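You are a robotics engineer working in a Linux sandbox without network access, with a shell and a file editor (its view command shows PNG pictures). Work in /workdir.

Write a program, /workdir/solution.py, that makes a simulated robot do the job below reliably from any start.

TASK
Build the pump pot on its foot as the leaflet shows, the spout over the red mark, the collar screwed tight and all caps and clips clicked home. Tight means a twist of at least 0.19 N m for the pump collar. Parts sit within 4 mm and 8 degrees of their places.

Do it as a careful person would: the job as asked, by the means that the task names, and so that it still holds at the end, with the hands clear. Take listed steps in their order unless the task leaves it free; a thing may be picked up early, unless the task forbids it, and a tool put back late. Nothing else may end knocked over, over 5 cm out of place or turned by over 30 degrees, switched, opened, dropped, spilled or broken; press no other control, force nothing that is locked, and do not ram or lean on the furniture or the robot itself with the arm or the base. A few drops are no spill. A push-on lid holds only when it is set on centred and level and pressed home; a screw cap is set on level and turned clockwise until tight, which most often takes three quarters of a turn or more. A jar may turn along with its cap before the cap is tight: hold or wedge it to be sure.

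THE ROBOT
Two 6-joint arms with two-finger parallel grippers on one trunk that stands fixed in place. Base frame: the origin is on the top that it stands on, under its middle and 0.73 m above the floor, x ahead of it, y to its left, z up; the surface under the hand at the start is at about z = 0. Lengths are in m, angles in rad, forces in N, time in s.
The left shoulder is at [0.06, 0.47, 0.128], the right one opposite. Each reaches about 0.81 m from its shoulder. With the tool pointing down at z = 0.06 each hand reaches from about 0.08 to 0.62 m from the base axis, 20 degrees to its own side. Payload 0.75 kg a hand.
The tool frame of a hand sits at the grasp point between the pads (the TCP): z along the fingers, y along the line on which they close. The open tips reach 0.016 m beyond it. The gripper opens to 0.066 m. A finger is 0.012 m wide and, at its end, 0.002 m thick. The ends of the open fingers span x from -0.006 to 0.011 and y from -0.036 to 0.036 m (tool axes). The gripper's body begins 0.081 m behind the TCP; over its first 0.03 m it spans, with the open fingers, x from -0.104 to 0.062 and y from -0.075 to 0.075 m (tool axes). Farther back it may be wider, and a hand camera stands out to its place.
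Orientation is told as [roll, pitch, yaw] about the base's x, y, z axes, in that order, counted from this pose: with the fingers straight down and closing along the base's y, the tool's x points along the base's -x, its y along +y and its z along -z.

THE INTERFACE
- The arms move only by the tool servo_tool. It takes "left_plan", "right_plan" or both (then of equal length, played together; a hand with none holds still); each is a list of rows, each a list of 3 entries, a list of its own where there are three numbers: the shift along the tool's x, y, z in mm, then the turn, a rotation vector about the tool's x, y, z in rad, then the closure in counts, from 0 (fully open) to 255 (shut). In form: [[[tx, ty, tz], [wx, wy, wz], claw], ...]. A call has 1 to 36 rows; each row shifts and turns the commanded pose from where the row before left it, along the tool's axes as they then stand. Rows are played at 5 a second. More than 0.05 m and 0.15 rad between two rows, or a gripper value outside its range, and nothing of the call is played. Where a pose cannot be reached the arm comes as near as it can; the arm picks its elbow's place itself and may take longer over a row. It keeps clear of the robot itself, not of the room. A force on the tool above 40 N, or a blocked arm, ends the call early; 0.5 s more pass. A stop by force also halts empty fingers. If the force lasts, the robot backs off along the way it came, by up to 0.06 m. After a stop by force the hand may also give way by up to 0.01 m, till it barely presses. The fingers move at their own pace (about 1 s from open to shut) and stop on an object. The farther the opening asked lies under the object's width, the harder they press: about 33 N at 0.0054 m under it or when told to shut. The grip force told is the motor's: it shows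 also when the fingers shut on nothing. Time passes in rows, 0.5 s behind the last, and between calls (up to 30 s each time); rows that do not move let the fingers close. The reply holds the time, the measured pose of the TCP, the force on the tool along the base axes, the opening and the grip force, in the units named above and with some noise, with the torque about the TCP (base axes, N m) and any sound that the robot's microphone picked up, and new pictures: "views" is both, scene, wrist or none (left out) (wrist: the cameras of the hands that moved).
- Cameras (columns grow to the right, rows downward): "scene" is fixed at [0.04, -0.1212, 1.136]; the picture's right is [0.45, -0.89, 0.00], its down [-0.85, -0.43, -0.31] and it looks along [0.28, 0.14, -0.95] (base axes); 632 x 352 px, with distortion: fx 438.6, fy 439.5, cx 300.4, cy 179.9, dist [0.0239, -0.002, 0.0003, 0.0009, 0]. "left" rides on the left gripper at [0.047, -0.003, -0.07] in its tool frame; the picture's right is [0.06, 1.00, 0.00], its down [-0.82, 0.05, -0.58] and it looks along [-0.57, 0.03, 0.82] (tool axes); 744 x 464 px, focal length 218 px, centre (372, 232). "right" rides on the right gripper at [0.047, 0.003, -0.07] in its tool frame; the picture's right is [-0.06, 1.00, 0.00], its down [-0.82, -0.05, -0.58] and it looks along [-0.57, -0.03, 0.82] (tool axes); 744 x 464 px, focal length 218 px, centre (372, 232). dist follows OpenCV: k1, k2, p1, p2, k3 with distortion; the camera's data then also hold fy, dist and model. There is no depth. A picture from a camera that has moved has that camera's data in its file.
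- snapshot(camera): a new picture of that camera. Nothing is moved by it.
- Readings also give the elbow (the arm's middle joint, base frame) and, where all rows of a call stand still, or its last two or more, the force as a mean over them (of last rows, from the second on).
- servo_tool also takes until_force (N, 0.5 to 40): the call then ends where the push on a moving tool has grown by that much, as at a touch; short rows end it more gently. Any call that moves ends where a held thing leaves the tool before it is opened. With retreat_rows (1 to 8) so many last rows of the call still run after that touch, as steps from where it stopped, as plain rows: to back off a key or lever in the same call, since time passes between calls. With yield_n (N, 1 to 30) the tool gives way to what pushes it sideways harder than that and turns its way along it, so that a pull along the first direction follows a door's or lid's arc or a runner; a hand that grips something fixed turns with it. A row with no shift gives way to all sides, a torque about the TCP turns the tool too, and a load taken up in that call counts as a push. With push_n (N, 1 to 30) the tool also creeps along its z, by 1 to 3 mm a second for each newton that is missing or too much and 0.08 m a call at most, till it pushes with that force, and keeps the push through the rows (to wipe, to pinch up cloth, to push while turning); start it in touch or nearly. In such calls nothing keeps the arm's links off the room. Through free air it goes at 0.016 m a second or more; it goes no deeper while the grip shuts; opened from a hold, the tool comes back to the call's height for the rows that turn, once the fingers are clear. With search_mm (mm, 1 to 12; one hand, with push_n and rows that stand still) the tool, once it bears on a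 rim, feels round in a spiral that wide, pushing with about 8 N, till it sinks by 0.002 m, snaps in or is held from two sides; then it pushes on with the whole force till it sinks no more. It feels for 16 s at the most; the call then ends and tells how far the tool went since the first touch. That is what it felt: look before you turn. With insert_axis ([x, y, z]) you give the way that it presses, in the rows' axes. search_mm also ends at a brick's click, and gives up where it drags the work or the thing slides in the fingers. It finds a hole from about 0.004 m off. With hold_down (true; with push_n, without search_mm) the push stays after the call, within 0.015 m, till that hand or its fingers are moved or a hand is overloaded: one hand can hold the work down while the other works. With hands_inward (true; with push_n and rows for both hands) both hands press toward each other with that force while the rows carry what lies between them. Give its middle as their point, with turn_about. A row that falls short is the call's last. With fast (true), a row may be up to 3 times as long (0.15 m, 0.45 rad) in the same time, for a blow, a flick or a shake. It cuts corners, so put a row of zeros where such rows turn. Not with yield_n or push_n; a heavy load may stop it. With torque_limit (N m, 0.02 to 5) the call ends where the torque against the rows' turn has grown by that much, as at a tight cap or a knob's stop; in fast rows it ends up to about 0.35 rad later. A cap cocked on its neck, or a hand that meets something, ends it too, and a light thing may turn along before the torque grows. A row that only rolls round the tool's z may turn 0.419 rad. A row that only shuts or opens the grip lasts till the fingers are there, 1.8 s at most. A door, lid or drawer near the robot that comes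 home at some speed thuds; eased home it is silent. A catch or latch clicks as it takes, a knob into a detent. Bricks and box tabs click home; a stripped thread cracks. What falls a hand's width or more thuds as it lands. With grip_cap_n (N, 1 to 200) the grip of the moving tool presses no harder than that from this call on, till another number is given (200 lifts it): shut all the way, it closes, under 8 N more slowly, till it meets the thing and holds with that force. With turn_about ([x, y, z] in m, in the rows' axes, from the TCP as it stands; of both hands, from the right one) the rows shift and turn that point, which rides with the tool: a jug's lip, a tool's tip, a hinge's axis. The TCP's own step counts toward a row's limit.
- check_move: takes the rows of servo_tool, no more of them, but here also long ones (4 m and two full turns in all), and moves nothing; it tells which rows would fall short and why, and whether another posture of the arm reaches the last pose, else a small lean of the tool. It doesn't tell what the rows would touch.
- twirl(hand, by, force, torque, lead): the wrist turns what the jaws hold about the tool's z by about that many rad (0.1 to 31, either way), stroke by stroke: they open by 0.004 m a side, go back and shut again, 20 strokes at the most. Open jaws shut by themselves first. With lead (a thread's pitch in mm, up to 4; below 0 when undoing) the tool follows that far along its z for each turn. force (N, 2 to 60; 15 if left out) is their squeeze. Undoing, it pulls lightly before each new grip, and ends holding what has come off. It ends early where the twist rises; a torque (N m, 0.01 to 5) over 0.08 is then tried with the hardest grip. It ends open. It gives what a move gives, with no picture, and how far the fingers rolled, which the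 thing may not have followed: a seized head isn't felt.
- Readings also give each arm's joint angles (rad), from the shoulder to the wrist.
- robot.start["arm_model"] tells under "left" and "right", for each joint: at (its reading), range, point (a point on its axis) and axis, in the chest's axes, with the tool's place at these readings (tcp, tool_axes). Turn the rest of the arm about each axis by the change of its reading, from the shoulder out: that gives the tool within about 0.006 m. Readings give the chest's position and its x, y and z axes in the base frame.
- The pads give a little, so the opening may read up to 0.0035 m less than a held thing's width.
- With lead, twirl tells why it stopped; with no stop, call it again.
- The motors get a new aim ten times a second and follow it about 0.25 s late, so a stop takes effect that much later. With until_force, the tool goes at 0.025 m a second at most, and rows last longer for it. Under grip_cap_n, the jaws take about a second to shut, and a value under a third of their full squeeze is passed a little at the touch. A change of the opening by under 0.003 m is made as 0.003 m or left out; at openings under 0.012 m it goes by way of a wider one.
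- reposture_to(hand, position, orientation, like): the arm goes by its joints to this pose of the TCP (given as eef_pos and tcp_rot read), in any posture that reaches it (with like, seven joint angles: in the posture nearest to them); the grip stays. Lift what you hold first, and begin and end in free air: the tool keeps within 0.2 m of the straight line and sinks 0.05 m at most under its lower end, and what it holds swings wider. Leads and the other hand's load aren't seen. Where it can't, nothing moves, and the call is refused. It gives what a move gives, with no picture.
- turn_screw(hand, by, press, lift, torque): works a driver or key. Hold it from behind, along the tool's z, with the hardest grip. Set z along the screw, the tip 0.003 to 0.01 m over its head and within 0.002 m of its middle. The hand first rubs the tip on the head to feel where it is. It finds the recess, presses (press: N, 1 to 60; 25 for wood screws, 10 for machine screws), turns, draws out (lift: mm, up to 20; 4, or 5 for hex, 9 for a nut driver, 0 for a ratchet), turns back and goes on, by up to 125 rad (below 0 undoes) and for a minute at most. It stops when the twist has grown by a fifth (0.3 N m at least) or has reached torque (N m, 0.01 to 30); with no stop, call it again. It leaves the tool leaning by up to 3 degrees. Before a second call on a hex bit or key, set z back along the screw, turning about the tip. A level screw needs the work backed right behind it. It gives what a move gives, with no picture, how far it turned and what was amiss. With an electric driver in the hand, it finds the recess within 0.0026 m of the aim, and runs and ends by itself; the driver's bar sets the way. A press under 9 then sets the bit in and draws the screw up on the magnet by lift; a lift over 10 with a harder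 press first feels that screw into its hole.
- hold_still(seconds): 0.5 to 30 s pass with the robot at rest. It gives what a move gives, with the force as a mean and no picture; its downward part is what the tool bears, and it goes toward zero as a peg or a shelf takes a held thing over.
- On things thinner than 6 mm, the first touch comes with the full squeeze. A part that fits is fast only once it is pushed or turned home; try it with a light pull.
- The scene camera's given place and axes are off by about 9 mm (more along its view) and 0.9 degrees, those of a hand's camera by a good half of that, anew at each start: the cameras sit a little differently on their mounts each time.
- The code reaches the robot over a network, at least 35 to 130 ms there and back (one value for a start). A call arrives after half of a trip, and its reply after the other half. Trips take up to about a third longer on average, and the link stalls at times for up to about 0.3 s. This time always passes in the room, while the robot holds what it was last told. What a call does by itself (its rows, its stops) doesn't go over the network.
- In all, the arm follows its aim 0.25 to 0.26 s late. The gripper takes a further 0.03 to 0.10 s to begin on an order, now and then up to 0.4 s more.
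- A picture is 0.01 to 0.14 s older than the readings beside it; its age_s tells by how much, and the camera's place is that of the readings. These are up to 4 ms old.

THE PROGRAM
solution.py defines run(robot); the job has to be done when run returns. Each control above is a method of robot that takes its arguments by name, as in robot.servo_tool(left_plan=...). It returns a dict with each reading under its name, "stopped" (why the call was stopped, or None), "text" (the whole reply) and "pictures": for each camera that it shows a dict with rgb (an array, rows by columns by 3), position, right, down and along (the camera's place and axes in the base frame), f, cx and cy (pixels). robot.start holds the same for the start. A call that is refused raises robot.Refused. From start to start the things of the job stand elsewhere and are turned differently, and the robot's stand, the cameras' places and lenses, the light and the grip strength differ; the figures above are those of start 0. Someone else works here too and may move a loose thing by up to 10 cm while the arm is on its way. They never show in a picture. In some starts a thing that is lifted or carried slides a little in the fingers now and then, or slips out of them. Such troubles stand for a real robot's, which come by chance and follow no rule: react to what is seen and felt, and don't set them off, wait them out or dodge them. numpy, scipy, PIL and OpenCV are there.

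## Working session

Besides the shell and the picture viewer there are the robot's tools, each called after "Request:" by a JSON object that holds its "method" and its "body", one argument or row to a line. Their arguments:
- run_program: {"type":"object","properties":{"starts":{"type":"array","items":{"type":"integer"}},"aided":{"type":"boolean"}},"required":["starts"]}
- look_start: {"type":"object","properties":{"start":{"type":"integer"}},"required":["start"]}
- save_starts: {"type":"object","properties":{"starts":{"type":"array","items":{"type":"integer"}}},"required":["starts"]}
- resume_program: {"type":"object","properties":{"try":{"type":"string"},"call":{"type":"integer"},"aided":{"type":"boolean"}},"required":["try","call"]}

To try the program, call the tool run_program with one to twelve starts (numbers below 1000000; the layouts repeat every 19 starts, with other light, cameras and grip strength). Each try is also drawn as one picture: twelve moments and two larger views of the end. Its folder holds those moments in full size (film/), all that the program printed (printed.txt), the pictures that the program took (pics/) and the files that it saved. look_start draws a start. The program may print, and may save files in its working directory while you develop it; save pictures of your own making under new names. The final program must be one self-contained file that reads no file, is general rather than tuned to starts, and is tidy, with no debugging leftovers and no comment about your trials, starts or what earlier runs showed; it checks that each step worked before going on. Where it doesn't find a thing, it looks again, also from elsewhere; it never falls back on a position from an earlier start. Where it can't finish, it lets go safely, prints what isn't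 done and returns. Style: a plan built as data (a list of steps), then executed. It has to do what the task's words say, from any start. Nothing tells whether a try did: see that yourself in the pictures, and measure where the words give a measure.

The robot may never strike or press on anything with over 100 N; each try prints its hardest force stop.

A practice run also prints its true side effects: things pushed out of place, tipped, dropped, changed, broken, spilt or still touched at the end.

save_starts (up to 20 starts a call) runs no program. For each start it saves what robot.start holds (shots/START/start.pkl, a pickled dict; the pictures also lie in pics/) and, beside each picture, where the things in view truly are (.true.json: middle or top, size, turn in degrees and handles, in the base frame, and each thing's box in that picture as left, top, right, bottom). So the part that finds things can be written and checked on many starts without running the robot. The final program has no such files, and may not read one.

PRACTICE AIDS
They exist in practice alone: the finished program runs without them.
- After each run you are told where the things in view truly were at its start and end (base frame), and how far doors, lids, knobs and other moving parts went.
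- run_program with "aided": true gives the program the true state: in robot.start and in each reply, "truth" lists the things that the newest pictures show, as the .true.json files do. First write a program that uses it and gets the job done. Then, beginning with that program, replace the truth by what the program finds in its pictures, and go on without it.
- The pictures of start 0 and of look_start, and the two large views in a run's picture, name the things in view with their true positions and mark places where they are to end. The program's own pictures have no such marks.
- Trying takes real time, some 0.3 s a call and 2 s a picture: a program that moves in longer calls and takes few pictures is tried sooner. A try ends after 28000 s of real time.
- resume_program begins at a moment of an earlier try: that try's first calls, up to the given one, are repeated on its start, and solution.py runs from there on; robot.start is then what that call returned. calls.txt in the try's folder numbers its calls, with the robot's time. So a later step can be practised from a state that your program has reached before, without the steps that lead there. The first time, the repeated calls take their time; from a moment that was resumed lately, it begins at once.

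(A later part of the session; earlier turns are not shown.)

```bash
cd /workdir && cat src/s5_plan.py src/s2_parts.py
```

```text
# ---------------------------------------------------------------- where things are, and ways between them

BACK_OFF = 0.055        # how far behind a grasp the hand comes in from and goes back to
RISE = 0.04             # from how high a part is set down on the table
ROOMY = 0.016           # how much wider than a part the fingers come in
PALM_ROOM = 0.19        # how far the robot keeps a hand from the foot of its own arm
STROKE = 5              # the length of a stroke round the collar, in 24ths of a turn
MAST = Shape([(0, 0), (50, 0), (50, 50), (42, 62), (38, 105), (0, 105)],
             [box(-26, 26, -26, 26, 95, 96) + box(-260, -100, -60, 60, 699, 700)])
ARM_BASE = Shape([(0, 0), (105, 0), (105, 22), (75, 22), (75, 85), (62, 185), (0, 185)])
LEAFLET = Shape(blocks=[[(x, y, z) for x, z in ((9, 124), (9, 138), (160, 400), (210, 400), (210, 124)) for y in (-224, 224)]])
ROOM = Shape(blocks=[box(205, 400, -1200, 1200, 0, 900), box(95, 210, -600, 560, 0, 80), box(-70, 210, -1200, -655, 0, 450),
                     box(-700, 0, -1200, -745, 0, 300), box(-195, -135, -750, -660, 0, 145),
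                     box(-700, 210, 600, 1200, 0, 60), box(-260, 210, 620, 1200, 0, 260),
                     box(-700, 210, 760, 1200, 0, 450)])      # wall, cartons and the neighbours' things, from the shelf
UNSEEN = Shape(blocks=[box(-100, 900, -900, 900, 0, 150), box(-100, 900, 660, 900, 0, 450), box(-100, 900, -900, -660, 0, 450),
                       [(x, y, z) for x, z in ((470, 140), (620, 400), (900, 400), (900, 140)) for y in (-300, 400)]])


@dataclass
class Hold:
    """A way to hold a part at one place."""
    arm: Arm
    grasp: np.ndarray       # the tool in the part's frame
    width: float
    cost: float
    alike: np.ndarray       # the part as the hand takes it, in the frame of the part as it lies
    room: float             # how much wider than the part the fingers come in


def opening_for(width, room):
    return min(width + room, FULL_OPEN)


def best_of(costs, count):
    """The indices of the lowest finite costs."""
    return [np.unravel_index(k, costs.shape) for k in costs.argsort(None)[:count] if np.isfinite(costs.flat[k])]


class Scene:
    def __init__(self, arms):
        self.arms = arms
        self.at = {}        # the pose of each thing that is known and in no hand
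        self.held = {}      # arm: (name of the part, the tool in the part's frame)
        self.room = [(UNSEEN, shift())]
        self.pot = ["foot"]     # the parts that have been put together
        self.doubts = set()     # the things that may not be where they are thought to be
        self.slack = 0.0        # how much of the room that a hand is given round a grasp may be done without

    def other(self, arm):
        return self.arms[arm is self.arms[0]]

    def things(self, but=()):
        return [(PARTS[name].shape, T) for name, T in self.at.items() if name not in but]

    def fixtures(self):
        bases = [(ARM_BASE, shift(*(arm.shoulder + arm.errors[8:11])[:2])) for arm in self.arms]
        return bases + [(MAST, shift())] + self.room

    def add_to_pot(self, name, T):
        self.at[name] = T
        self.pot += [name] * (name not in self.pot)

    def move_pot(self, motion):
        for name in self.pot:
            self.at[name] = motion @ self.at[name]

    def load(self, arm):
        """Balls in the tool's frame for the hand as it is, with what it holds."""
        balls = hand_balls(arm.width)
        if arm in self.held:
            name, grasp = self.held[arm]
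            points = apply(inv(grasp), PARTS[name].shape.points)
            balls = np.vstack([balls, np.c_[points, np.zeros(len(points))]])
        return balls

    def clearance(self, arm, q, in_hand, things=None, mind_other=True, most=0.03):
        """The gap between an arm and all else for each row of joint angles, as far as it is under most."""
        middles, radii = arm.balls(q, in_hand)
        gaps = np.minimum(middles[..., 2] - radii, most)
        gaps[:, :4] = most
        corner0, corner1 = middles.min((0, 1)), middles.max((0, 1))
        for shape, T in self.fixtures() + (self.things() if things is None else things):
            middle = apply(T, shape.middle)
            if norm(middle - np.clip(middle, corner0, corner1)) < shape.radius + most + 0.06:
                local = apply(inv(T), middles)
                near = np.maximum(shape.low - local, local - shape.high).max(-1) < radii + most
                near[:, :4] &= shape is not ARM_BASE
                gaps[near] = np.minimum(gaps[near], shape.distance(local[near]) - radii[np.nonzero(near)[1]])
        own = norm(middles[:, 10:, None] - middles[:, None, :3]).min(-1) - radii[10:] - 0.04
        gaps[:, 10:] = np.minimum(gaps[:, 10:], own)
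        palm = (arm.tool(q) @ (-0.013, 0, -0.074, 1))[:, :3] - arm.shoulder * [1, 1, 0.48]
        gaps[:, 0] = np.minimum(np.hypot(norm(palm[:, :2]), np.maximum(palm[:, 2], 0)) - PALM_ROOM, most)
        if mind_other:
            other = self.other(arm)
            centres, sizes = other.balls(other.q, self.load(other))
            near = norm(centres - np.clip(centres, corner0, corner1)) < sizes + most + 0.06
            for centre, size in zip(centres[near], sizes[near]):
                gaps = np.minimum(gaps, norm(middles - centre) - radii - size)
        return gaps.min(1)

    def route(self, arm, goal, margin=0.02):
        """Waypoints from where the arm is to the goal that keep clear of everything: ways grow from both ends."""
        in_hand = self.load(arm)
        ends = np.array([arm.q, goal])
        end_gaps, end_tools, care = self.clearance(arm, ends, in_hand), arm.tool(ends), 1.0

        def has_room(qs):
            away = norm(arm.tool(qs)[:, None, :3, 3] - end_tools[:, :3, 3])
            needed = np.minimum((end_gaps - 0.002 + 0.15 * care * away).min(1), margin * (0.4 + 0.6 * care))
            return self.clearance(arm, qs, in_hand) > needed

        def is_clear(a, b):
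            path = np.linspace(a, b, int(abs(a - b) @ [3, 3, 2, 1, 1, 1] / 0.15) + 3)
            return all(has_room(path[k::3]).all() for k in range(3))

        if is_clear(*ends):
            return [goal]
        ways = [[arm.q]], [[goal]]
        for attempt in range(500):
            wild, care = min(attempt / 40, 1.0), np.clip(1.5 - attempt / 120, 0.1, 1)
            own, others = ways[::1 if attempt % 2 else -1]
            way = own[int(len(own) * RANDOM.uniform() ** 0.6)]
            T = arm.tool(way[-1])
            moves = (UP * RANDOM.uniform(0, 0.12, (12, 1)) + RANDOM.normal(0, 0.05 * wild, (12, 3))
                     + unit((arm.shoulder - T[:3, 3]) * [1, 1, 0]) * RANDOM.uniform(0, 0.1 * wild, (12, 1)))
            vias = arm.joints(np.array([shift(*move) @ T for move in moves * RANDOM.uniform(0.3, 1.2)]))
            if RANDOM.uniform() < 0.4 * wild:
                toward = arm.home if RANDOM.uniform() < 0.5 else others[0][0]
                vias = way[-1] + (toward - way[-1]) * RANDOM.uniform(0, 1, (12, 6)) * RANDOM.uniform(0.2, 1)
            vias = vias[np.isfinite(vias).all(1)]
            via = next((via for via in vias[has_room(vias)][:2] if is_clear(way[-1], via)), None) if len(vias) else None
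            if via is None:
                continue
            own.append(way + [via])
            for other in sorted(others, key=lambda other: norm(other[-1] - via))[:2]:
                if is_clear(via, other[-1]):
                    path = (own[-1] + other[::-1])[::1 if attempt % 2 else -1]
                    for k in range(len(path) - 2, 0, -1):
                        if is_clear(path[k - 1], path[k + 1]):
                            del path[k]
                    return path[1:]
        raise NoWay(f"the {arm.side} arm has no free way")

    def way_out(self, arm):
        """Where the hand has most room to go with what it has just picked up: straight up, or back as it came."""
        T, back = arm.tool(), -arm.tool()[:3, 2]
        moves = [unit(UP + back * share) * 0.035 for share in (0, 1, 4)]
        qs = [arm.joints(np.array([shift(*move * share) @ T for share in (0.4, 0.7, 1)])) for move in moves]
        gaps = [-1 if np.isnan(q).any() else self.clearance(arm, q, self.load(arm), most=0.015).sum() for q in qs]
        return shift(*moves[np.argmax(gaps)]) @ T

    def go(self, arm, q):
        arm.travel(self.route(arm, q), 0.7 if arm in self.held else 1.0)

    def park(self, arm):
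        if abs(arm.q - arm.home)[:3].max() > 0.1:
            self.go(arm, arm.home)

    def rate(self, arm, tools, width, way, things, slack=0.0):
        """The cost of each tool pose, with the ways from it back along the fingers and by the given shift."""
        flat = tools.reshape(-1, 4, 4)
        qs = arm.joints(np.array([flat, flat @ shift(z=-BACK_OFF), shift(*way) @ flat, flat @ shift(z=-0.02),
                                  shift(z=way[2] / 2) @ flat]))
        q = qs[0]
        spare = np.minimum(qs - JOINT_LOW, JOINT_HIGH - qs)
        strain = (3 * np.exp(-(qs[..., 4] / 0.3) ** 2) + 5 * np.exp(-spare[..., 2] / 0.17)
                  + 4 * np.exp(-spare.min(-1) / 0.05)).max(0)
        cost = strain + 0.15 * q[:, 3] ** 2 + 0.04 * q[:, 5] ** 2 + 5 * np.maximum(abs(qs - q).max((0, 2)) - 0.6, 0)
        cost += sum(5 * (norm(q - barred) < 0.4) for barred in arm.barred)
        cost, gap = np.nan_to_num(cost, nan=np.inf), np.full(len(q), np.inf)
        for station in qs:
            live = np.isfinite(cost) & (gap > 0)
            if live.any():
                gap[live] = np.minimum(gap[live], self.clearance(arm, station[live], hand_balls(width), things, False,
                                                                 0.012) + slack + self.slack)
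        return np.where(gap > 0, cost + 0.004 / (abs(gap) + 0.002), np.inf).reshape(tools.shape[:-2])

    def rate_grasps(self, arm, name, T, way, room, alike=np.eye(4)):
        """The cost of each grasp of a part at T, with the fingers that much wider than the part."""
        part = PARTS[name]
        costs = np.empty(part.grasps.shape[:2])
        things = self.things([name]) + [(part.shape, T)]
        for width in np.unique(part.widths):
            kinds = part.widths == width
            costs[kinds] = self.rate(arm, T @ alike @ part.grasps[kinds], opening_for(width, room), way, things)
        return costs + 0.6 * part.slants[:, None] ** 2

    def best_hold(self, name, arm, taking, setting=np.zeros((1, 1)), alike=np.eye(4), room=ROOMY):
        """The cheapest grasp that does at both ends, by their costs."""
        part = PARTS[name]
        total = taking + (setting if part.keyed else setting.min(1, keepdims=True))
        kind, spin = np.unravel_index(total.argmin(), total.shape)
        return Hold(arm, part.grasps[kind, spin], part.widths[kind], total[kind, spin], alike, room)

    def turned_to_suit(self, arm, goal, way):
        """The goal of the held part, turned about its axis as suits the arm best."""
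        name, grasp = self.held[arm]
        part = PARTS[name]
        goals = goal @ turn(Z, np.arange(1 if part.keyed else part.spins) * 2 * np.pi / part.spins)
        costs = self.rate(arm, goals @ grasp, opening_for(arm.width, 0.006), way, self.things(), 0.003)
        if not np.isfinite(costs.min()):
            raise NoRoom(f"the hand has no room to set the {name} down")
        moves = np.array([untwist(inv(arm.tool()) @ T) for T in goals @ grasp])
        return goals[(costs + 20 * norm(moves[:, :3]) * (norm((arm.tool() @ inv(grasp) - goal)[:2, 3]) < 0.02)).argmin()]

    def lying_on(self, name):
        """The loose part, if any, that lies across this one."""
        shape = PARTS[name].shape
        for other, T in self.at.items():
            if other != name and other not in self.pot and PARTS[other].pinches and name not in self.pot:
                points = apply(T, PARTS[other].shape.wire(0.005))
                if T[:3, 2] @ UP < 0.9 and min(shape.distance(apply(inv(shift(z=z) @ self.at[name]), points)).min()
                                               for z in (0.005, 0.01, 0.02)) < 0:
                    return other
        return None

    def screwing_holds(self):
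        """A grasp on the tower, and one on the collar for the other hand from which it is free to make a stroke."""
        shoulder, collar = self.at["shoulder"], self.at["collar"]
        tower, part, pairs = PARTS["tower"], PARTS["collar"], []
        for arm in self.arms:
            helper = self.other(arm)
            holding = self.rate(helper, shoulder @ tower.grasps, FULL_OPEN, UP * 0, self.things())
            turning = self.rate_grasps(arm, "collar", collar, UP * 0.02, 0.006)
            turning = np.max([np.roll(turning, k, 1) for k in range(STROKE + 1)], 0)
            for kind, spin in best_of(turning, 12):
                grasps = part.grasps[kind, np.arange(spin, spin - STROKE - 1, -1)]
                qs = arm.joints(collar @ grasps)
                if not abs(np.diff(qs, axis=0)).max() < 0.8:
                    continue
                middles, radii = arm.balls(qs, hand_balls(FULL_OPEN))
                for index in best_of(holding, 30):
                    centres, sizes = helper.balls(helper.joints(shoulder @ tower.grasps[index]), hand_balls(FULL_OPEN))
                    gap = (norm(middles[:, :, None] - centres) - radii[:, None] - sizes).min()
                    if gap > 0.004:
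                        pairs.append((turning[kind, spin] + holding[index] + 0.02 / gap,
                                      Hold(helper, tower.grasps[index], tower.widths[0], 0, np.eye(4), ROOMY),
                                      Hold(arm, grasps[0], part.widths[0], 0, np.eye(4), ROOMY)))
        if not pairs:
            raise Trouble("the hands have no room to screw the collar on")
        return min(pairs, key=lambda pair: pair[0])[1:]

    def free_spots(self, name, rest, count):
        """Poses in which the part can be put on the table, with room round it, where both arms reach."""
        part = PARTS[name]
        spots = np.c_[RANDOM.uniform((0.12, -0.3), (0.42, 0.3), (600, 2)), np.full(600, 0.006)]
        angles = RANDOM.uniform(0, 2 * np.pi, 600)
        outline = apply(rest, part.shape.points[::len(part.shape.points) // 40 + 1])
        points = (outline @ turn(Z, -angles)[:, :3, :3] + spots[:, None]).reshape(-1, 3)
        room = np.full(len(points), 0.05)
        for shape, T in self.fixtures() + self.things([name]):
            near = norm(points - apply(T, shape.middle)) < shape.radius + 0.05
            room[near] = np.minimum(room[near], shape.distance(apply(inv(T), points[near])))
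            if shape.radius < part.shape.radius:
                room.reshape(600, -1)[norm(spots - T[:3, 3]) < norm(outline[:, :2]).max()] = 0
        room = room.reshape(600, -1).min(1)
        order = np.argsort(0.06 * abs(spots[:, 1]) - room + RANDOM.uniform(0, 0.02, 600))
        return [shift(*spots[k, :2]) @ turn(Z, angles[k]) @ rest for k in order if room[k] > 0.01][:count]

    def next_move(self, name, stages, goal=None, ways=None):
        """How to take a part, and where to set it down if it has no goal or no one grasp brings it there.

        The list of stages gathers the places that lead on to the goal: (place, costs of the grasps, further cost).
        """
        part, starts = PARTS[name], []
        for alike in (np.eye(4),) + part.alike:
            room = ROOMY + 2 * norm(apply(alike, UP * part.shape.high[2])[:2])
            starts += [(arm, alike, room, 40 * (room - ROOMY)
                        + self.rate_grasps(arm, name, self.at[name], UP * part.rise, room, alike)) for arm in self.arms]

        def best_of_stages(starts):
            return min(((hold.cost * (1 if stop is None else 0.5) + further, hold, stop)
                        for arm, alike, room, first in starts for stop, costs, further in stages
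                        for hold in [self.best_hold(name, arm, first, costs[arm], alike, room)]),
                       key=lambda move: move[0], default=(np.inf, None, None))

        if goal is not None and not stages:
            stages.append((None, {arm: self.rate_grasps(arm, name, goal, way, 0.008) + part.weak
                                  for arm, way in ways.items()}, 0))
        for good_enough in (4.5, 12, 1e9) if not part.tippy or self.slack > 0.005 else ():
            for rest in part.rests:
                for spot in self.free_spots(name, rest, 16) if best_of_stages(starts)[0] > good_enough else []:
                    there = {arm: self.rate_grasps(arm, name, spot, UP * RISE, ROOMY) for arm in self.arms}
                    onward = best_of_stages([(arm, np.eye(4), ROOMY, there[arm]) for arm in self.arms])[0]
                    if goal is None or np.isfinite(onward):
                        stages.append((spot, there, 1 + (0 if goal is None else onward)))
        cost, hold, stop = best_of_stages(starts)
        if not np.isfinite(cost):
            self.slack += 0.002
            raise Trouble(f"no hand can take the {name}")
        return hold, stop


# ---------------------------------------------------------------- the parts

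PAD = np.array([0.003, 0.0, 0.012])     # the point of the tool, just behind the fingertips, that a pinch is made at
FULL_OPEN = 0.0659


@dataclass
class Part:
    """A thing on the table. It stands on z = 0 of its own frame as it will stand in the pot."""
    shape: Shape
    colour: str
    pinches: tuple = ()     # (pose in the part with y along the closing line, width, pitches about that line)
    spins: int = 24         # in how many directions about its z it can be pinched
    keyed: bool = False     # whether its turn about z matters in the pot
    squeeze: float = 200    # the most force that it is held with; little for what is soft
    rests: tuple = (np.eye(4),)     # the poses in which it can lie on the table
    fallen: tuple = ()      # those in which it may lie besides, after a fall
    cues: tuple = ()        # what it is looked for by, besides its colour
    alike: tuple = ()       # other poses that it can be taken in: end for end, or leant over by the closing fingers
    rise: float = 0.012     # how far it is lifted straight up
    weak_pinches: tuple = ()        # those that only do to move it to a better place
    tippy: bool = False     # whether it is stood on the table only as a last resort
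    key: str = ""           # the colour of its blocks, if only they show how it is turned
    grooved: bool = False   # whether only its grooves tell which end is its top

    def __post_init__(self):
        spun = turn(Z, np.arange(self.spins) * 2 * np.pi / self.spins)
        kinds = [(at, width, pitch) for at, width, pitches in [*self.pinches, *self.weak_pinches]
                 for pitch in np.radians(pitches)]
        self.grasps = np.array([spun @ at @ turn(Y, np.pi + pitch) @ shift(*-PAD) for at, _, pitch in kinds])
        self.widths = np.array([width for _, width, _ in kinds])
        self.slants = np.array([pitch for _, _, pitch in kinds])
        self.weak = np.where(np.arange(len(kinds)) < sum(len(pinch[2]) for pinch in self.pinches), 0, np.inf)[:, None]


def across(z, diameter, most=45):
    return [(shift(z=z / 1000), diameter / 1000, range(-most, most + 1, 15))]


def by_wall(z, radius, most=45):
    return [(shift(0, side * radius / 1000, z / 1000), 0.003, range(-most, most + 1, 15)) for side in (-1, 1)]


def spout_sides(y, z):
    """Pinches across the spout; the steeper ones lie higher, so that no corner of a fingertip comes lower."""
    return [(shift(0, y / 1000, (z + 0.035 * abs(pitch)) / 1000) @ turn(Z, side * np.pi / 2), 0.0134, [pitch])
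            for side in (-1, 1) for pitch in (-45, -30, -18, -12, -6, 0, 6, 12, 18, 30, 45)]


def hoop(inner, outer, height):
    return [(inner, 0), (outer - 0.7, 0), (outer, 0.9), (outer, height - 1), (outer - 0.8, height), (inner, height)]


def lying(height, lean, along):
    """The pose of a part whose z leans by so many degrees, with the point so far along it at that height."""
    return shift(z=height / 1000) @ turn(Y, np.radians(lean)) @ shift(z=-along / 1000)


def end_for_end(height):
    return (shift(z=height / 1000) @ turn(X, np.pi),)


def mirrored(*blocks):
    return [[(side * x, y, z) for x, y, z in block] for block in blocks for side in (-1, 1)]


FOOT = Shape([(0, 0), (60, 0), (60, 6.5), (59.2, 7.6), (12, 7.6), (12, 13), (10.5, 14.5), (4.9, 14.5), (4.9, 29.7),
              (3.5, 31.5), (0, 31.5)], [[(x, y, z) for x, y in ((-11, -58), (11, -58), (0, -72)) for z in (0, 8)]])
PAN = Shape([(5.5, 0), (57.3, 0), (58, 1), (58, 27), (57.3, 28), (56, 28), (54.7, 26.5), (54.7, 4), (5.5, 4)])
LINER = Shape([(0, 0), (20.9, 0), (32.6, 8.4), (40.9, 17.6), (43.8, 29.4), (43.8, 86), (40.9, 98.6), (33.8, 108.6),
               (21, 113.4), (21, 133.7), (17.1, 133.7), (17.1, 108.6), (0, 108.6)])
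SHOULDER = Shape([(55, 0), (58, 0), (58, 19.3), (56.4, 22.5), (28.2, 22.5), (28.2, 82.2), (25.9, 82.2), (25.9, 22.5),
                  (21.2, 22.5), (21.2, 19.5), (55, 19.5)],
                 mirrored(box(7.8, 10.7, -52.4, -31.1, 22.5, 31.2), box(35.7, 39, -10.5, 10.5, 22.5, 34.8),
                          box(49.1, 52.4, -10.5, 10.5, 22.5, 34.8), box(39, 49.1, 7.8, 10.5, 22.5, 34.8),
                          box(39, 49.1, -10.5, -7.8, 22.5, 34.8)))
RISER = Shape([(0, 0), (4, 0), (4, 104.7), (12.7, 104.7), (16, 108.1), (16, 119.1), (23.3, 119.1), (23.3, 132.2),
               (22.4, 133), (0, 133)])
SPOUT = Shape(blocks=[prism([(26.7, 0), (26.7, 18.5), (-12, 18.5), (-26.7, 7.1), (-26.7, 0)], 6.7)])
BELLOWS = Shape([(11.9, 0), (23, 0), (24.5, 1.5), (24.5, 25.5), (23.6, 27.7), (13.4, 27.7), (11.9, 26)])
SPRING = Shape([(8.3, 0.7), (9.1, 0.7), (10.3, 1.9), (10.3, 25.1), (9.1, 26.3), (8.3, 26.3)])
PLATE = Shape([(0, 0), (24.7, 0), (24.7, 3.7), (15, 3.7), (15, 26.1), (13.5, 27.7), (0, 27.7)])
COLLAR = Shape([(29, 0), (31.9, 0), (31.9, 8.7), (27.9, 11.2), (27.9, 21.3), (15.6, 21.3), (15.6, 19), (26, 19),
                (29, 9)])
PRESS_CAP = Shape([(0, 0), (20.9, 0), (20.9, 11.4), (18.4, 13.7), (0, 13.7)])
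HANDLE = Shape(blocks=mirrored(box(39.4, 48.9, -6.1, 6.1, 0, 115.6))
               + [prism([(-6.1, 115.6), (6.1, 115.6), (6.1, 126), (4.1, 128), (-4.1, 128), (-6.1, 126)], 48.9)])
HOLDER = Shape(blocks=[box(-57.9, 57.9, -19.8, 19.8, 0, 7)]
               + mirrored(box(30.3, 57.9, 8.3, 17.7, 7, 33), box(30.3, 57.9, -17.7, -8.3, 7, 33)))
STAND = Shape([(0, 0), (35.6, 0), (35.6, 7.5), (34.6, 8.5), (11, 8.5), (11, 68.3), (10, 69.3), (6.6, 69.3),
               (4.6, 67.3), (4.6, 8.5), (0, 8.5)])

SHELF = Shape(blocks=[box(0, 12, -224, 224, 124, 136), box(24, 90, -218, -206, 0, 124), box(24, 90, 206, 218, 0, 124)])

JACKET_PINCHES = [(shift(-way * aside, side * 0.0527, z), 0.003, [way * pitch]) for way in (-1, 1) for side in (-1, 1)
                  for aside, z, pitch in ((0.004, 0.122, 38), (0.007, 0.126, 47), (0.008, 0.1285, 55))]
JACKET_PINCHES += [(end_for_end(130)[0] @ at, *rest) for at, *rest in JACKET_PINCHES + by_wall(116, 52.7, 30)]
RISER_PINCHES = [(shift(z=z), 0.008, (-135, -120, -105, -90, -75, -60, -45, 45, 60, 75, 90, 105, 120, 135)) for z in (0.09, 0.055)]
SPOUT_PINCHES = [(turn(Z, half) @ shift(0.0038 * np.sin(np.radians(pitch)), 0, 0.0048 + 0.0038 * np.cos(np.radians(pitch))),
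                   0.0534, [pitch]) for half in (0, np.pi) for slant in (30, 38, 45, 52, 60, 120, 128, 135, 142, 150)
                 for pitch in (-slant, slant)]
SPOUT_PINCHES += [(shift(0, 0.004, 0.0092) @ turn(Y, side * np.pi / 2) @ turn(Z, half * np.pi / 2) @ shift(z=0.002), 0.0185,
                   (-60, -52, -45, -38, -30, -15, 0, 15, 30, 38, 45, 52, 60)) for side in (-1, 1) for half in (-1, 1)]
SPOUT_PINCHES += spout_sides(-4, 11.5)

PARTS = {
    "foot": Part(FOOT, "black", keyed=True, key="red"),
    "ball ring": Part(Shape(hoop(12.6, 28, 8)), "yellow", across(6.5, 56, 30)),
    "bottom pan": Part(PAN, "cream", by_wall(14, 56.1, 30)),
    "pivot cap": Part(Shape(hoop(0, 9, 16)), "gold", across(9, 18, 90), fallen=(lying(9, 90, 8),)),
    "liner seat": Part(Shape([(9.7, 0), (29, 0), (29, 22.8), (9.7, 17.8)]), "orange", across(14, 58), squeeze=9),
    "glass liner": Part(LINER, "metal", across(121, 42, 90), fallen=(lying(43.8, 90, 60),)),
    "steel jacket": Part(Shape([(51.3, 0), (54, 0), (54, 130), (51.3, 130)]), "metal", by_wall(116, 52.7, 30),
                         rests=(np.eye(4), lying(54, 90, 65)), grooved=True, cues=("bright",),
                         weak_pinches=JACKET_PINCHES),
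    "trim band": Part(Shape(hoop(55, 58.3, 16)), "red", by_wall(13.5, 56.6, 15)),
    "neck seal": Part(Shape(hoop(22.4, 27.8, 8)), "blue", by_wall(7.5, 25.1, 15)),
    "shoulder": Part(SHOULDER, "cream", across(66, 56.4), keyed=True, key="cream"),
    "riser tube": Part(RISER, "black", across(127, 46.6, 90), weak_pinches=RISER_PINCHES, rests=(lying(13.6, 80.8, 67),), cues=("metal",)),
    "spout": Part(SPOUT, "black", spout_sides(7, 17), weak_pinches=SPOUT_PINCHES, spins=1, keyed=True,
                  rests=(np.eye(4), lying(6.7, 90, 9), lying(6.7, -90, 9))),
    "bellows": Part(BELLOWS, "white", across(23, 49, 90), squeeze=12, fallen=(lying(24.5, 90, 14),)),
    "spring": Part(SPRING, "metal", across(21, 21.4, 90), fallen=(lying(10.7, 90, 13.5),), alike=end_for_end(27)),
    "push plate": Part(PLATE, "tan", across(20, 30)),
    "collar": Part(COLLAR, "black", across(16.5, 60, 30)),
    "press cap": Part(PRESS_CAP, "red", across(7.5, 41.8)),
    "handle": Part(HANDLE, "black", [(shift(z=0.123), 0.0122, range(-60, -14, 5))], spins=2, rise=0.034, tippy=True,
                   alike=tuple(shift(z=0.013) @ turn(X, lean) @ shift(z=-0.013) for lean in (-0.11, 0.11))),
    "handle holder": Part(HOLDER, "wood", spins=2),
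    "shelf": Part(SHELF, "wood"),
    "riser stand": Part(STAND, "metal"),
    "tower": Part(SHOULDER, "cream", [(shift(z=0.055), 0.0564, (-90, -80, -70, 70, 80, 90))]),
}
```

```bash
cd /workdir && cat src/s4_arm.py src/dbg.py; cat m1.py lg
```

```text
# ---------------------------------------------------------------- the arms

UPPER_ARM, UPPER_BEND, FOREARM, HAND = np.hypot(0.3, 0.06), np.arctan2(0.06, 0.3), 0.3, 0.2
JOINT_LOW = np.array([-2.9, -1.7, 0.42, -2.93, 0.22, -2.93])        # the wrist is never straightened
JOINT_HIGH = np.array([2.9, 1.15, 3.0, 2.93, 2.08, 2.93])
STIFFNESS = np.array([170.0, 230.0, 300.0, 60.0, 80.0, 20.0])                       # N m / rad
FRICTION = np.array([1.5, 16, 5.5, 1.5, 5, 2]) / 1000       # how far a moving joint lags behind its aim
SAG = np.array([0, -5, 0, 2, 0, 0]) / 1000
NEAR_ENOUGH = np.array([1.5, 4, 3, 3, 3, 4]) / 1000
SHUT, EMPTY = 255, 0.0013        # the closure of a grip, and the width under which it holds nothing
ROLL_PITCH_YAW_ZERO = np.diag([-1.0, 1.0, -1.0])


def hand_balls(width):
    """Balls (x, y, z, radius) that fill the hand, with the room that each piece of it is to be given."""
    balls = [(x, y, z, 0.008) for x in (-0.012, 0.011) for y in np.linspace(-0.071, 0.071, 10) for z in (-0.079, -0.091)]
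    balls += [(0.047, 0, -0.079, 0.019), (-0.085, 0, -0.114, 0.035), (-0.05, 0, -0.118, 0.027), (-0.028, 0, -0.086, 0.02),
              (-0.016, 0, -0.116, 0.034), (-0.01, 0, -0.157, 0.046), (0, 0, -0.2, 0.047)]
    for back in (0.002, 0.007, 0.014, 0.024, 0.038, 0.054, 0.07, 0.083):
        inner, outer = 0.07 * back, min(0.44 * back + 0.0005, 0.028)
        radius = (outer - inner) / 2
        low, high = max(-0.0021 - 0.36 * back, -0.029), min(0.0083 + 0.24 * back, 0.026)
        balls += [(x, side * (width / 2 + inner + radius), 0.016 - back, radius + 0.03 * back)
                  for side in (-1, 1) for x in np.linspace(low + radius, high - radius, 3)]
    return np.array(balls)


class Arm:
    """One arm. Its joint angles q are those that it reads; poses are true ones, by way of the calibration."""

    def __init__(self, robot, side):
        self.robot, self.side = robot, side
        self.sign = -1 if side == "left" else 1
        self.shoulder = np.array([0.06, -0.47 * self.sign, 0.128])
        self.home = np.array([0.0, -0.35, 1.75, 0.0, 1.55, 0.0])
        self.errors = np.zeros(17)      # joint offsets, tilt and shift of the base, turn and shift of the camera
        self.sag, self.way = SAG.copy(), np.zeros(6)
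        self.read(robot.start)
        self.aim, self.claw = self.q.copy(), 0
        self.mount = inv(self.links(self.q)[2]) @ camera_pose(robot.start["pictures"][side])
        self.table = None               # the colour of the table to its camera
        self.clicks = 0                 # how many were heard while it moved, less the pops of clips that came apart
        self.barred = []                # postures that the robot would not take it to

    # ---- kinematics

    def links(self, q):
        """The poses of upper arm, forearm and tool of an arm without errors."""
        q = np.moveaxis(q, -1, 0)
        upper = shift(*self.shoulder) @ turn(Z, self.sign * q[0]) @ turn(Y, q[1])
        fore = upper @ shift(0.06, 0, 0.3) @ turn(Y, q[2])
        wrist = turn(Z, self.sign * q[3]) @ turn(Y, q[4]) @ turn(Z, self.sign * q[5])
        return upper, fore, fore @ shift(z=FOREARM) @ wrist @ shift(z=HAND)

    def solve(self, T):
        """The joint angles of an arm without errors; NaN where T is out of reach."""
        wrist = T[..., :3, 3] - T[..., :3, 2] * HAND - self.shoulder
        heading = np.arctan2(wrist[..., 1], wrist[..., 0])
        cosine = ((wrist ** 2).sum(-1) - UPPER_ARM ** 2 - FOREARM ** 2) / (2 * UPPER_ARM * FOREARM)
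        bend = np.arccos(np.clip(cosine, -1, 1))
        lean = (np.arctan2(norm(wrist[..., :2]), wrist[..., 2])
                - np.arctan2(FOREARM * np.sin(bend), UPPER_ARM + FOREARM * np.cos(bend)))
        M = turn(Y, -lean - bend) @ turn(Z, -heading) @ T
        roll = self.sign * np.arctan2(M[..., 1, 2], M[..., 0, 2])
        spin = self.sign * np.arctan2(M[..., 2, 1], -M[..., 2, 0])
        q = np.stack([self.sign * heading, lean - UPPER_BEND, bend + UPPER_BEND, roll,
                      np.arccos(np.clip(M[..., 2, 2], -1, 1)), spin], -1)
        return np.where((abs(cosine) < 1)[..., None], q, np.nan)

    def base(self, errors):
        return shift(*self.shoulder) @ twist(np.r_[errors[6:8], 0, errors[8:11]]) @ shift(*-self.shoulder)

    def tool(self, q=None, errors=None):
        q, errors = self.q if q is None else q, self.errors if errors is None else errors
        return self.base(errors) @ self.links(q + errors[:6])[2]

    def lens(self, errors=None):
        """The camera in the tool's frame."""
        return self.mount @ twist((self.errors if errors is None else errors)[11:])

    def joints(self, T):
        """The joint angles that bring the tool to T; NaN where there are none."""
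        q = self.solve(inv(self.base(self.errors)) @ T) - self.errors[:6]
        return np.where(((q > JOINT_LOW) & (q < JOINT_HIGH)).all(-1)[..., None], q, np.nan)

    def balls(self, q, in_hand):
        """The middles and radii of balls that fill the arm and those given in the tool's frame."""
        upper, fore, tool = (self.base(self.errors) @ link for link in self.links(q + self.errors[:6]))
        on_upper = np.array([(0, 0, 0.12, 0.05), (0, 0, 0.19, 0.045), (0, 0, 0.25, 0.045), (0, 0, 0.3, 0.05)])
        on_fore = np.c_[np.zeros((6, 2)), np.linspace(0, 0.25, 6), (0.06, 0.05, 0.04, 0.04, 0.045, 0.045)]
        sets = ((upper, on_upper), (fore, on_fore), (tool, in_hand))
        middles = [balls[:, :3] @ np.swapaxes(T[..., :3, :3], -1, -2) + T[..., None, :3, 3] for T, balls in sets]
        return np.concatenate(middles, -2), np.concatenate([balls[:, 3] for _, balls in sets])

    def give(self, point, wrench):
        """How far the aim has to lie beyond the joints for the tool to exert a torque and force at a point."""
        T = self.tool()
        motions = [untwist(shift(*-point) @ self.tool(self.q + step) @ inv(T) @ shift(*point)) / 1e-4
                   for step in np.eye(6) * 1e-4]
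        return np.array(motions) @ wrench / STIFFNESS

    # ---- motion

    def read(self, reply):
        rotation = Rotation.from_euler("xyz", reply[self.side + "_tcp_rot"]).as_matrix() @ ROLL_PITCH_YAW_ZERO
        coarse = np.array(reply[self.side + "_joint angles"])[[0, 1, 3, 4, 5, 6]]
        fine = self.solve(pose(rotation, reply[self.side + "_eef_pos"]))
        self.q = fine if abs(fine - coarse).max() < 0.03 else coarse
        self.width = reply[self.side + "_width"]
        self.force = np.array(reply[self.side + "_force"])
        self.torque = np.array(reply[self.side + "_ft_torque"])

    def play(self, aims, again=4, **options):
        """Sends the motors through a list of joint aims, one row each unless they lie too far apart."""
        qs = [self.aim]
        for aim in aims:
            step = abs(aim - qs[-1])
            count = int(max(step.sum() / 0.14, step @ [0.8, 0.8, 0.5, 0.2, 0.2, 0] / 0.048)) + 1
            move = untwist(inv(self.links(qs[-1])[2]) @ self.links(aim)[2])
            if norm(move[:3]) < 0.145 and norm(move[3:]) < 0.048 and step.max() < 0.16:
                count = 1
            qs.extend(np.linspace(qs[-1], aim, count + 1)[1:])
        poses = self.links(np.array(qs))[2]
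        moves = [untwist(inv(a) @ b) for a, b in zip(poses, poses[1:])]
        rows = [[(move[3:] * 1000).tolist(), move[:3].tolist(), self.claw] for move in moves]
        for first in range(0, len(rows), 36):
            plan = {self.side + "_plan": rows[first:first + 36]}
            if len(rows) > 4 and "hand would fall short" in self.robot.check_move(**plan)["text"]:
                self.barred.append(qs[-1])
                raise NoWay(f"the {self.side} arm cannot go that way")
            reply = self.robot.servo_tool(**plan, **options)
            self.read(reply)
            self.aim = qs[min(first + 36, len(rows))]
            self.clicks += sum(line.count("snap") + line.count("click") - line.count("pop")
                               for line in reply["text"].splitlines() if line.startswith("heard"))
            if reply["stopped"]:
                self.aim = self.q.copy()
                if "left the tool" not in reply["text"] or not again:
                    raise Trouble(f"the {self.side} arm was stopped: {reply['stopped']}")
                self.play([self.aim], again // 2)       # a soft part may only seem to have left: the width tells
                return self.play(qs[min(norm(qs - self.q).argmin() + 1, len(rows)):], again - 1, **options)
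            if "out of reach" in reply["text"] or abs(self.q - self.aim).max() > 0.15:
                self.aim = self.q + self.sag + self.way * FRICTION
                raise Trouble(f"the {self.side} arm did not get where it was sent")
            if self.claw == SHUT and self.width < EMPTY:
                self.claw -= 1
                raise Trouble(f"the {self.side} hand is empty")
        return reply

    def travel(self, waypoints, pace=1.0):
        """Goes through joint angles, gently at both ends, leading each joint by the lag of its friction."""
        path = np.vstack([np.linspace(a, b, 21)[:-1] for a, b in zip([self.q] + waypoints, waypoints)] + waypoints[-1:])
        tools = self.links(path)[2]
        effort = np.maximum(norm(np.diff(tools[:, :3, 3], axis=0)) / 0.04, norm(np.diff(path, axis=0)) / 0.13) / pace
        done = np.r_[0, np.cumsum(effort + 1e-9)]
        count = int(done[-1] + min(done[-1] * 2, 3)) + 1
        speed = np.minimum(np.minimum(np.arange(count) + 1, np.arange(count, 0, -1) * 0.7), 3)
        marks = np.cumsum(speed) / speed.sum() * done[-1]
        qs = np.array([np.interp(marks, done, column) for column in path.T]).T
        aims = []
        for before, q in zip(np.vstack([self.q, qs]), qs):
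            self.way = np.where(abs(q - before) > NEAR_ENOUGH / count, np.sign(q - before), self.way)
            aims.append(q + self.sag + self.way * FRICTION)
        self.play(aims)

    def learn(self, wanted, gain):
        self.sag = np.clip(self.sag + gain * np.clip(wanted - self.q, -0.008, 0.008), SAG - 0.035, SAG + 0.035)

    def reach(self, T):
        q = self.joints(T)
        if np.isnan(q).any():
            raise NoWay(f"the {self.side} arm cannot reach that far")
        return q

    def glide(self, T, pace=0.5):
        """Moves the tool to T along a straight line."""
        start = self.tool()
        move = untwist(inv(start) @ T)
        count = int(max(norm(move[3:]) / 0.015, norm(move[:3]) / 0.1)) + 1
        qs = [self.reach(start @ twist(move * (k + 1) / count)) for k in range(count)]
        if abs(np.diff([self.q] + qs, axis=0)).max() > 0.8:
            raise NoWay(f"the {self.side} wrist would have to swing round")
        self.travel(qs, pace)
        self.learn(qs[-1], 0.3)

    def nudge(self, T, gain=0.5, beyond=0.0):
        """One small step toward T; in free air it learns how the joints sag."""
        wanted = self.reach(T)
        moving = abs(wanted - self.q) > NEAR_ENOUGH
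        self.way = np.where(moving, np.sign(wanted - self.q), self.way)
        self.play([wanted + self.sag + self.way * FRICTION + beyond])
        self.learn(wanted, gain * (moving | (FRICTION < 0.003)))

    def settle(self, T, point=PAD, within=0.0005, tries=8):
        """Nudges till a point of the tool lies where it does at T."""
        for attempt in range(tries):
            now = self.tool()
            miss = apply(T, point) - apply(now, point)
            if max(norm(miss * [1, 1, 0.4]), 0.06 * norm(untwist(inv(now) @ T)[:3])) < within * (1 + attempt / 8):
                break
            self.nudge(T)

    def relax(self):
        """Stays where it is, and pushes no more."""
        self.play([self.q + self.sag + self.way * FRICTION])

    def jaws(self, width, squeeze=200):
        self.claw = int(np.clip(round(SHUT * (1 - width / FULL_OPEN)), 0, SHUT))
        self.play([self.aim], grip_cap_n=squeeze)


# ======== development harness
import pickle, os, time, sys, traceback
np.set_printoptions(precision=1,suppress=True,linewidth=200)
NAMES={'turntable foot':'foot','wide glass liner':'glass liner','pump bellows':'bellows','pump spring':'spring','pot shoulder':'shoulder','pouring spout':'spout','pump collar':'collar','carrying handle':'handle','handle rest':'handle holder','tube stand':'riser stand'}
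class Spy:
    def __init__(s,r,n=0): LOGF[0]=open('log.txt','w');s.r=r;s.start=r.start;s.Refused=r.Refused;s.n=n;s.clock=r.start.get('clock',0);s.truth={};s.seen=set();s.note(r.start)
    def note(s,d):
        if d.get('truth'): s.seen=set()
        for t in d.get('truth') or []:
            o=s.truth.get(NAMES.get(t['name'],t['name']))
            if o and SPY[0] and norm(np.array(o['centre'])-t['centre'])>.012 and (max(o['centre'][2],t['centre'][2])<.03 or t['name'] in('wide glass liner','pot shoulder','carrying handle','tube stand','steel jacket') and t['centre'][2]<.075) and abs(o['centre'][2]-t['centre'][2])<.003: log('MOVED',t['name'],o['centre'],t['centre'])
            s.truth[NAMES.get(t['name'],t['name'])]=t;s.seen.add(NAMES.get(t['name'],t['name']))
    def __getattr__(s,k):
        def f(**kw):
            assert s.clock<LIMIT[0],'dev time limit';assert not os.path.exists('/workdir/STOP'),'dev stop';d=getattr(s.r,k)(**kw);s.n+=1;s.clock=d.get('clock',s.clock);s.note(d)
            for l in d['text'].split('\n'):
                if not l.startswith(('left_','right_','chest','clock','left joints','right joints','taken','stops so','every row')) and l.strip(): log('  >>',l[:200])
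            return d
        return f
LIMIT=[2300];SPY=[None];LOGF=[None]
def log(*a): _print('[%d %.0f]'%(SPY[0].n,SPY[0].clock) if SPY[0] else '',*a,flush=True,file=LOGF[0] or sys.stdout)
_print=print
def print(*a,**k):
    _print(*a,**k)
    if SPY[0]: log('!!',*a)
def dmm(T): x=untwist(T);return '%s° %smm'%(np.degrees(x[:3]),x[3:]*1e3)
def nameof(shape): return next((n for n,p in PARTS.items() if p.shape is shape),'?')
def overlay(v,shape,Ts,others=(),n=300,half=None):
    P=apply(Ts[-1],shape.middle);a=P-v.T[:3,3];D=norm(a);a=a/D;r=unit(np.cross(v.T[:3,1],a));d=np.cross(a,r);half=half or min(shape.radius*1.25+.008,D*1.3)
    uu,vv=np.meshgrid(*[np.linspace(-half,half,n)]*2);m=v.project(P+uu[...,None]*r+vv[...,None]*d).astype('f')
    im=np.ascontiguousarray((255*(cv2.remap(v.rgb,m[...,0],m[...,1],cv2.INTER_CUBIC)[...,::-1]/255.)**.65).astype('uint8'))
    for T,c in zip(Ts[::-1],((0,255,0),(255,0,255))):
        Xp=v.outline(shape,T,others,max(3,half/D*v.f/14))[0]-v.T[:3,3]
        for w in (np.c_[Xp@r,Xp@d]/(Xp@a)[:,None]*D/half+1)/2*(n-1): cv2.circle(im,tuple((np.clip(w,-99,999)*16).astype(int).tolist()),13,c,-1,cv2.LINE_AA,4)
    return im
def vsave(v):
    if not hasattr(v,'tag'):
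        v.tag='%04d'%SPY[0].n+'_%d'%FITS[0];cv2.imwrite('fits/v%s.png'%v.tag,v.rgb)
    return dict(tag=v.tag,f=v.f,centre=v.centre,side=v.arm.side,q=v.q,width=v.width,balls=v.balls,errors=v.arm.errors,mount=v.arm.mount,table=v.arm.table)
_match=match;FITS=[0];QUIET=[0]
def match(shape,colour,T,views,spread,frame=None,others=()):
    r=_match(shape,colour,T,views,spread,frame,others)
    if QUIET[0] or not SPY[0]: return r
    n=nameof(shape);t=SPY[0].truth.get(n) if n in SPY[0].seen else None;FITS[0]+=1;tag='%04d_%03d_%s'%(SPY[0].n,FITS[0],n.replace(' ',''))
    F=pose(position=apply(T,shape.middle)) if frame is None else frame;who=[f.name for f in traceback.extract_stack() if f.name in('approach','take','sight','check_home','put_down','align','bring_fingers')][-1:]
    log('fit',*who,n,'hand' if frame is not None else '','m%.2f c%.2f n%d'%(r.match,r.colour,r.count),'moved',dmm(inv(F)@r.T@inv(T)@F),'mid',apply(r.T,shape.middle)*1e3,'tilt %.1f'%np.degrees(tilt_of(r.T)),*(['true',np.array(t['centre'])*1e3,t['tilt'],t['yaw']] if t else []))
    os.makedirs('fits',exist_ok=True)
    for k,v in enumerate(views[-1:]):
        im=overlay(v,shape,[r.T],others);cv2.putText(im,tag+' %.2f'%r.quality,(2,12),0,.42,(0,0,255));cv2.imwrite('fits/%s.jpg'%tag,im)
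    pickle.dump((n,T,[vsave(v) for v in views],spread,frame,[(nameof(s),a) for s,a in others],r.T,t),open('fits/%s.pkl'%tag,'wb'))
    return r
def hush(cls,name):
    f=getattr(cls,name)
    def g(*a,**k):
        QUIET[0]+=1
        try: return f(*a,**k)
        finally: QUIET[0]-=1
    setattr(cls,name,g)
hush(Eyes,'survey');hush(Eyes,'review');hush(Eyes,'find_again')
def trace(cls,name,show=lambda *a,**k:''):
    f=getattr(cls,name)
    def g(*a,**k):
        r=f(*a,**k)
        if SPY[0]: log(name,show(r,*a,**k))
        return r
    setattr(cls,name,g)
trace(Scene,'next_move',lambda r,s,n,*a,**k:'%s %s w%.0f cost %.1f pitch %.0f stop %s'%(n,r[0].arm.side,r[0].width*1e3,r[0].cost,np.degrees(np.pi-tilt_of(r[0].grasp)),None if r[1] is None else r[1][:2,3]*1e3))
trace(Eyes,'find',lambda r,s,n,*a,**k:'%s m%.2f c%.2f %s tilt %.0f %s'%(n,r.match,r.colour,apply(r.T,PARTS[n].shape.middle)*1e3,np.degrees(tilt_of(r.T)),SPY[0].truth.get(n,{}).get('centre','')))
trace(Eyes,'review',lambda r,s,*a:s.scene.doubts or '')
trace(Arm,'jaws',lambda r,s,*a,**k:'%s %.1f'%(s.side,s.width*1e3))
trace(Arm,'settle',lambda r,s,T,point=PAD,*a,**k:str((apply(s.tool(),point)-apply(T,point))*1e3)+' %.1f°'%np.degrees(norm(untwist(inv(T)@s.tool())[:3])))
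_play=Arm.play;WATCH=[None]
def play(s,aims,*a,**k):
    r=_play(s,aims,*a,**k)
    if WATCH[0]: G,g=WATCH[0];log('   at',(apply(s.tool(),g)-apply(G,g))*1e3,'%.1f°'%np.degrees(norm(untwist(inv(G)@s.tool())[:3])),'F',s.force,'w%.1f'%(s.width*1e3))
    return r
Arm.play=play
_lower=Job.lower
def lower(s,arm,T,point,force,*a,**k):
    WATCH[0]=(T,point)
    try: r=_lower(s,arm,T,point,force,*a,**k)
    finally: WATCH[0]=None
    log('lower',force,(apply(arm.tool(),point)-apply(T,point))*1e3,'F',arm.force);return r
Job.lower=lower
_check=Job.check_home
def check_home(s,step,arm):
    try: _check(s,step,arm)
    except Trouble as e:
        t=SPY[0].truth.get(step.part);G=s.place_of(step);m=apply(G,PARTS[step.part].shape.middle)
        if t and abs(t['centre'][2]-m[2])<.004 and norm(np.array(t['centre'])-m)<.015:
            print('FALSE ALARM',e);s.scene.add_to_pot(step.part,G);s.scene.doubts.discard(step.part)
        else: raise
Job.check_home=check_home
def save(job,tag):
    sc=job.scene;S=dict(n=SPY[0].n,at=sc.at,pot=sc.pot,doubts=sc.doubts,held={a.side:v for a,v in sc.held.items()},arms=[{k:v for k,v in a.__dict__.items() if k!='robot'} for a in sc.arms])
    pickle.dump(S,open('ck_%s.pkl'%tag,'wb'));log('== checkpoint',tag,*(['TRUE',*[np.array(SPY[0].truth[n]['centre'])*1e3 for n in sc.pot[-1:] if n in SPY[0].truth]]))
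def restore(robot,path):
    S=pickle.load(open(path,'rb'));SPY[0]=Spy(robot,S['n']);job=Job.__new__(Job);arms=[]
    for d in S['arms']: a=Arm.__new__(Arm);a.__dict__.update(d);a.robot=SPY[0];arms.append(a)
    sc=job.scene=Scene(arms);job.eyes=Eyes(sc);job.failures=0;sc.at,sc.pot,sc.doubts=S['at'],S['pot'],S['doubts'];sc.room=[(ROOM,sc.at['shelf']),(LEAFLET,sc.at['shelf'])]
    sc.held={a:S['held'][a.side] for a in arms if a.side in S['held']};return job
def devrun(robot,ck=None,first=0,last=99):
    if ck: job=restore(robot,ck)
    else: SPY[0]=Spy(robot);job=Job(SPY[0])
    try:
        for k,step in list(enumerate(PLAN))[first:last+1]:
            log('=====',k,step.action,step.part)
            if not job.carry_out(step): print('GAVE UP',k,step.action,step.part);break
            save(job,k)
        else: print('BUILT','owed',job.clicks_owed(PLAN[-1]))
        job.finish()
    except Exception: log(traceback.format_exc());raise


def run(robot):
    devrun(robot)
#!/bin/bash
# ./lg RUN from to [a] : short log (calls from..to); a = with 'at' lines
f=runs/$1/log.txt
awk -v a=$2 -v b=$3 '{n=substr($1,2)+0; if(n>=a&&n<=b) print}' $f | grep -v "] settle\|] jaws\|] review $" | { [ -n "$4" ] && cat || grep -v "   at "; } | awk '{k=$1 $3 $4 $5; if($3=="fit"&&k==p) next; p=k; print}' | sed -e 's/  */ /g' -e 's/\[ /[/g' -e 's/ fit / /' | cut -c1-160
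```

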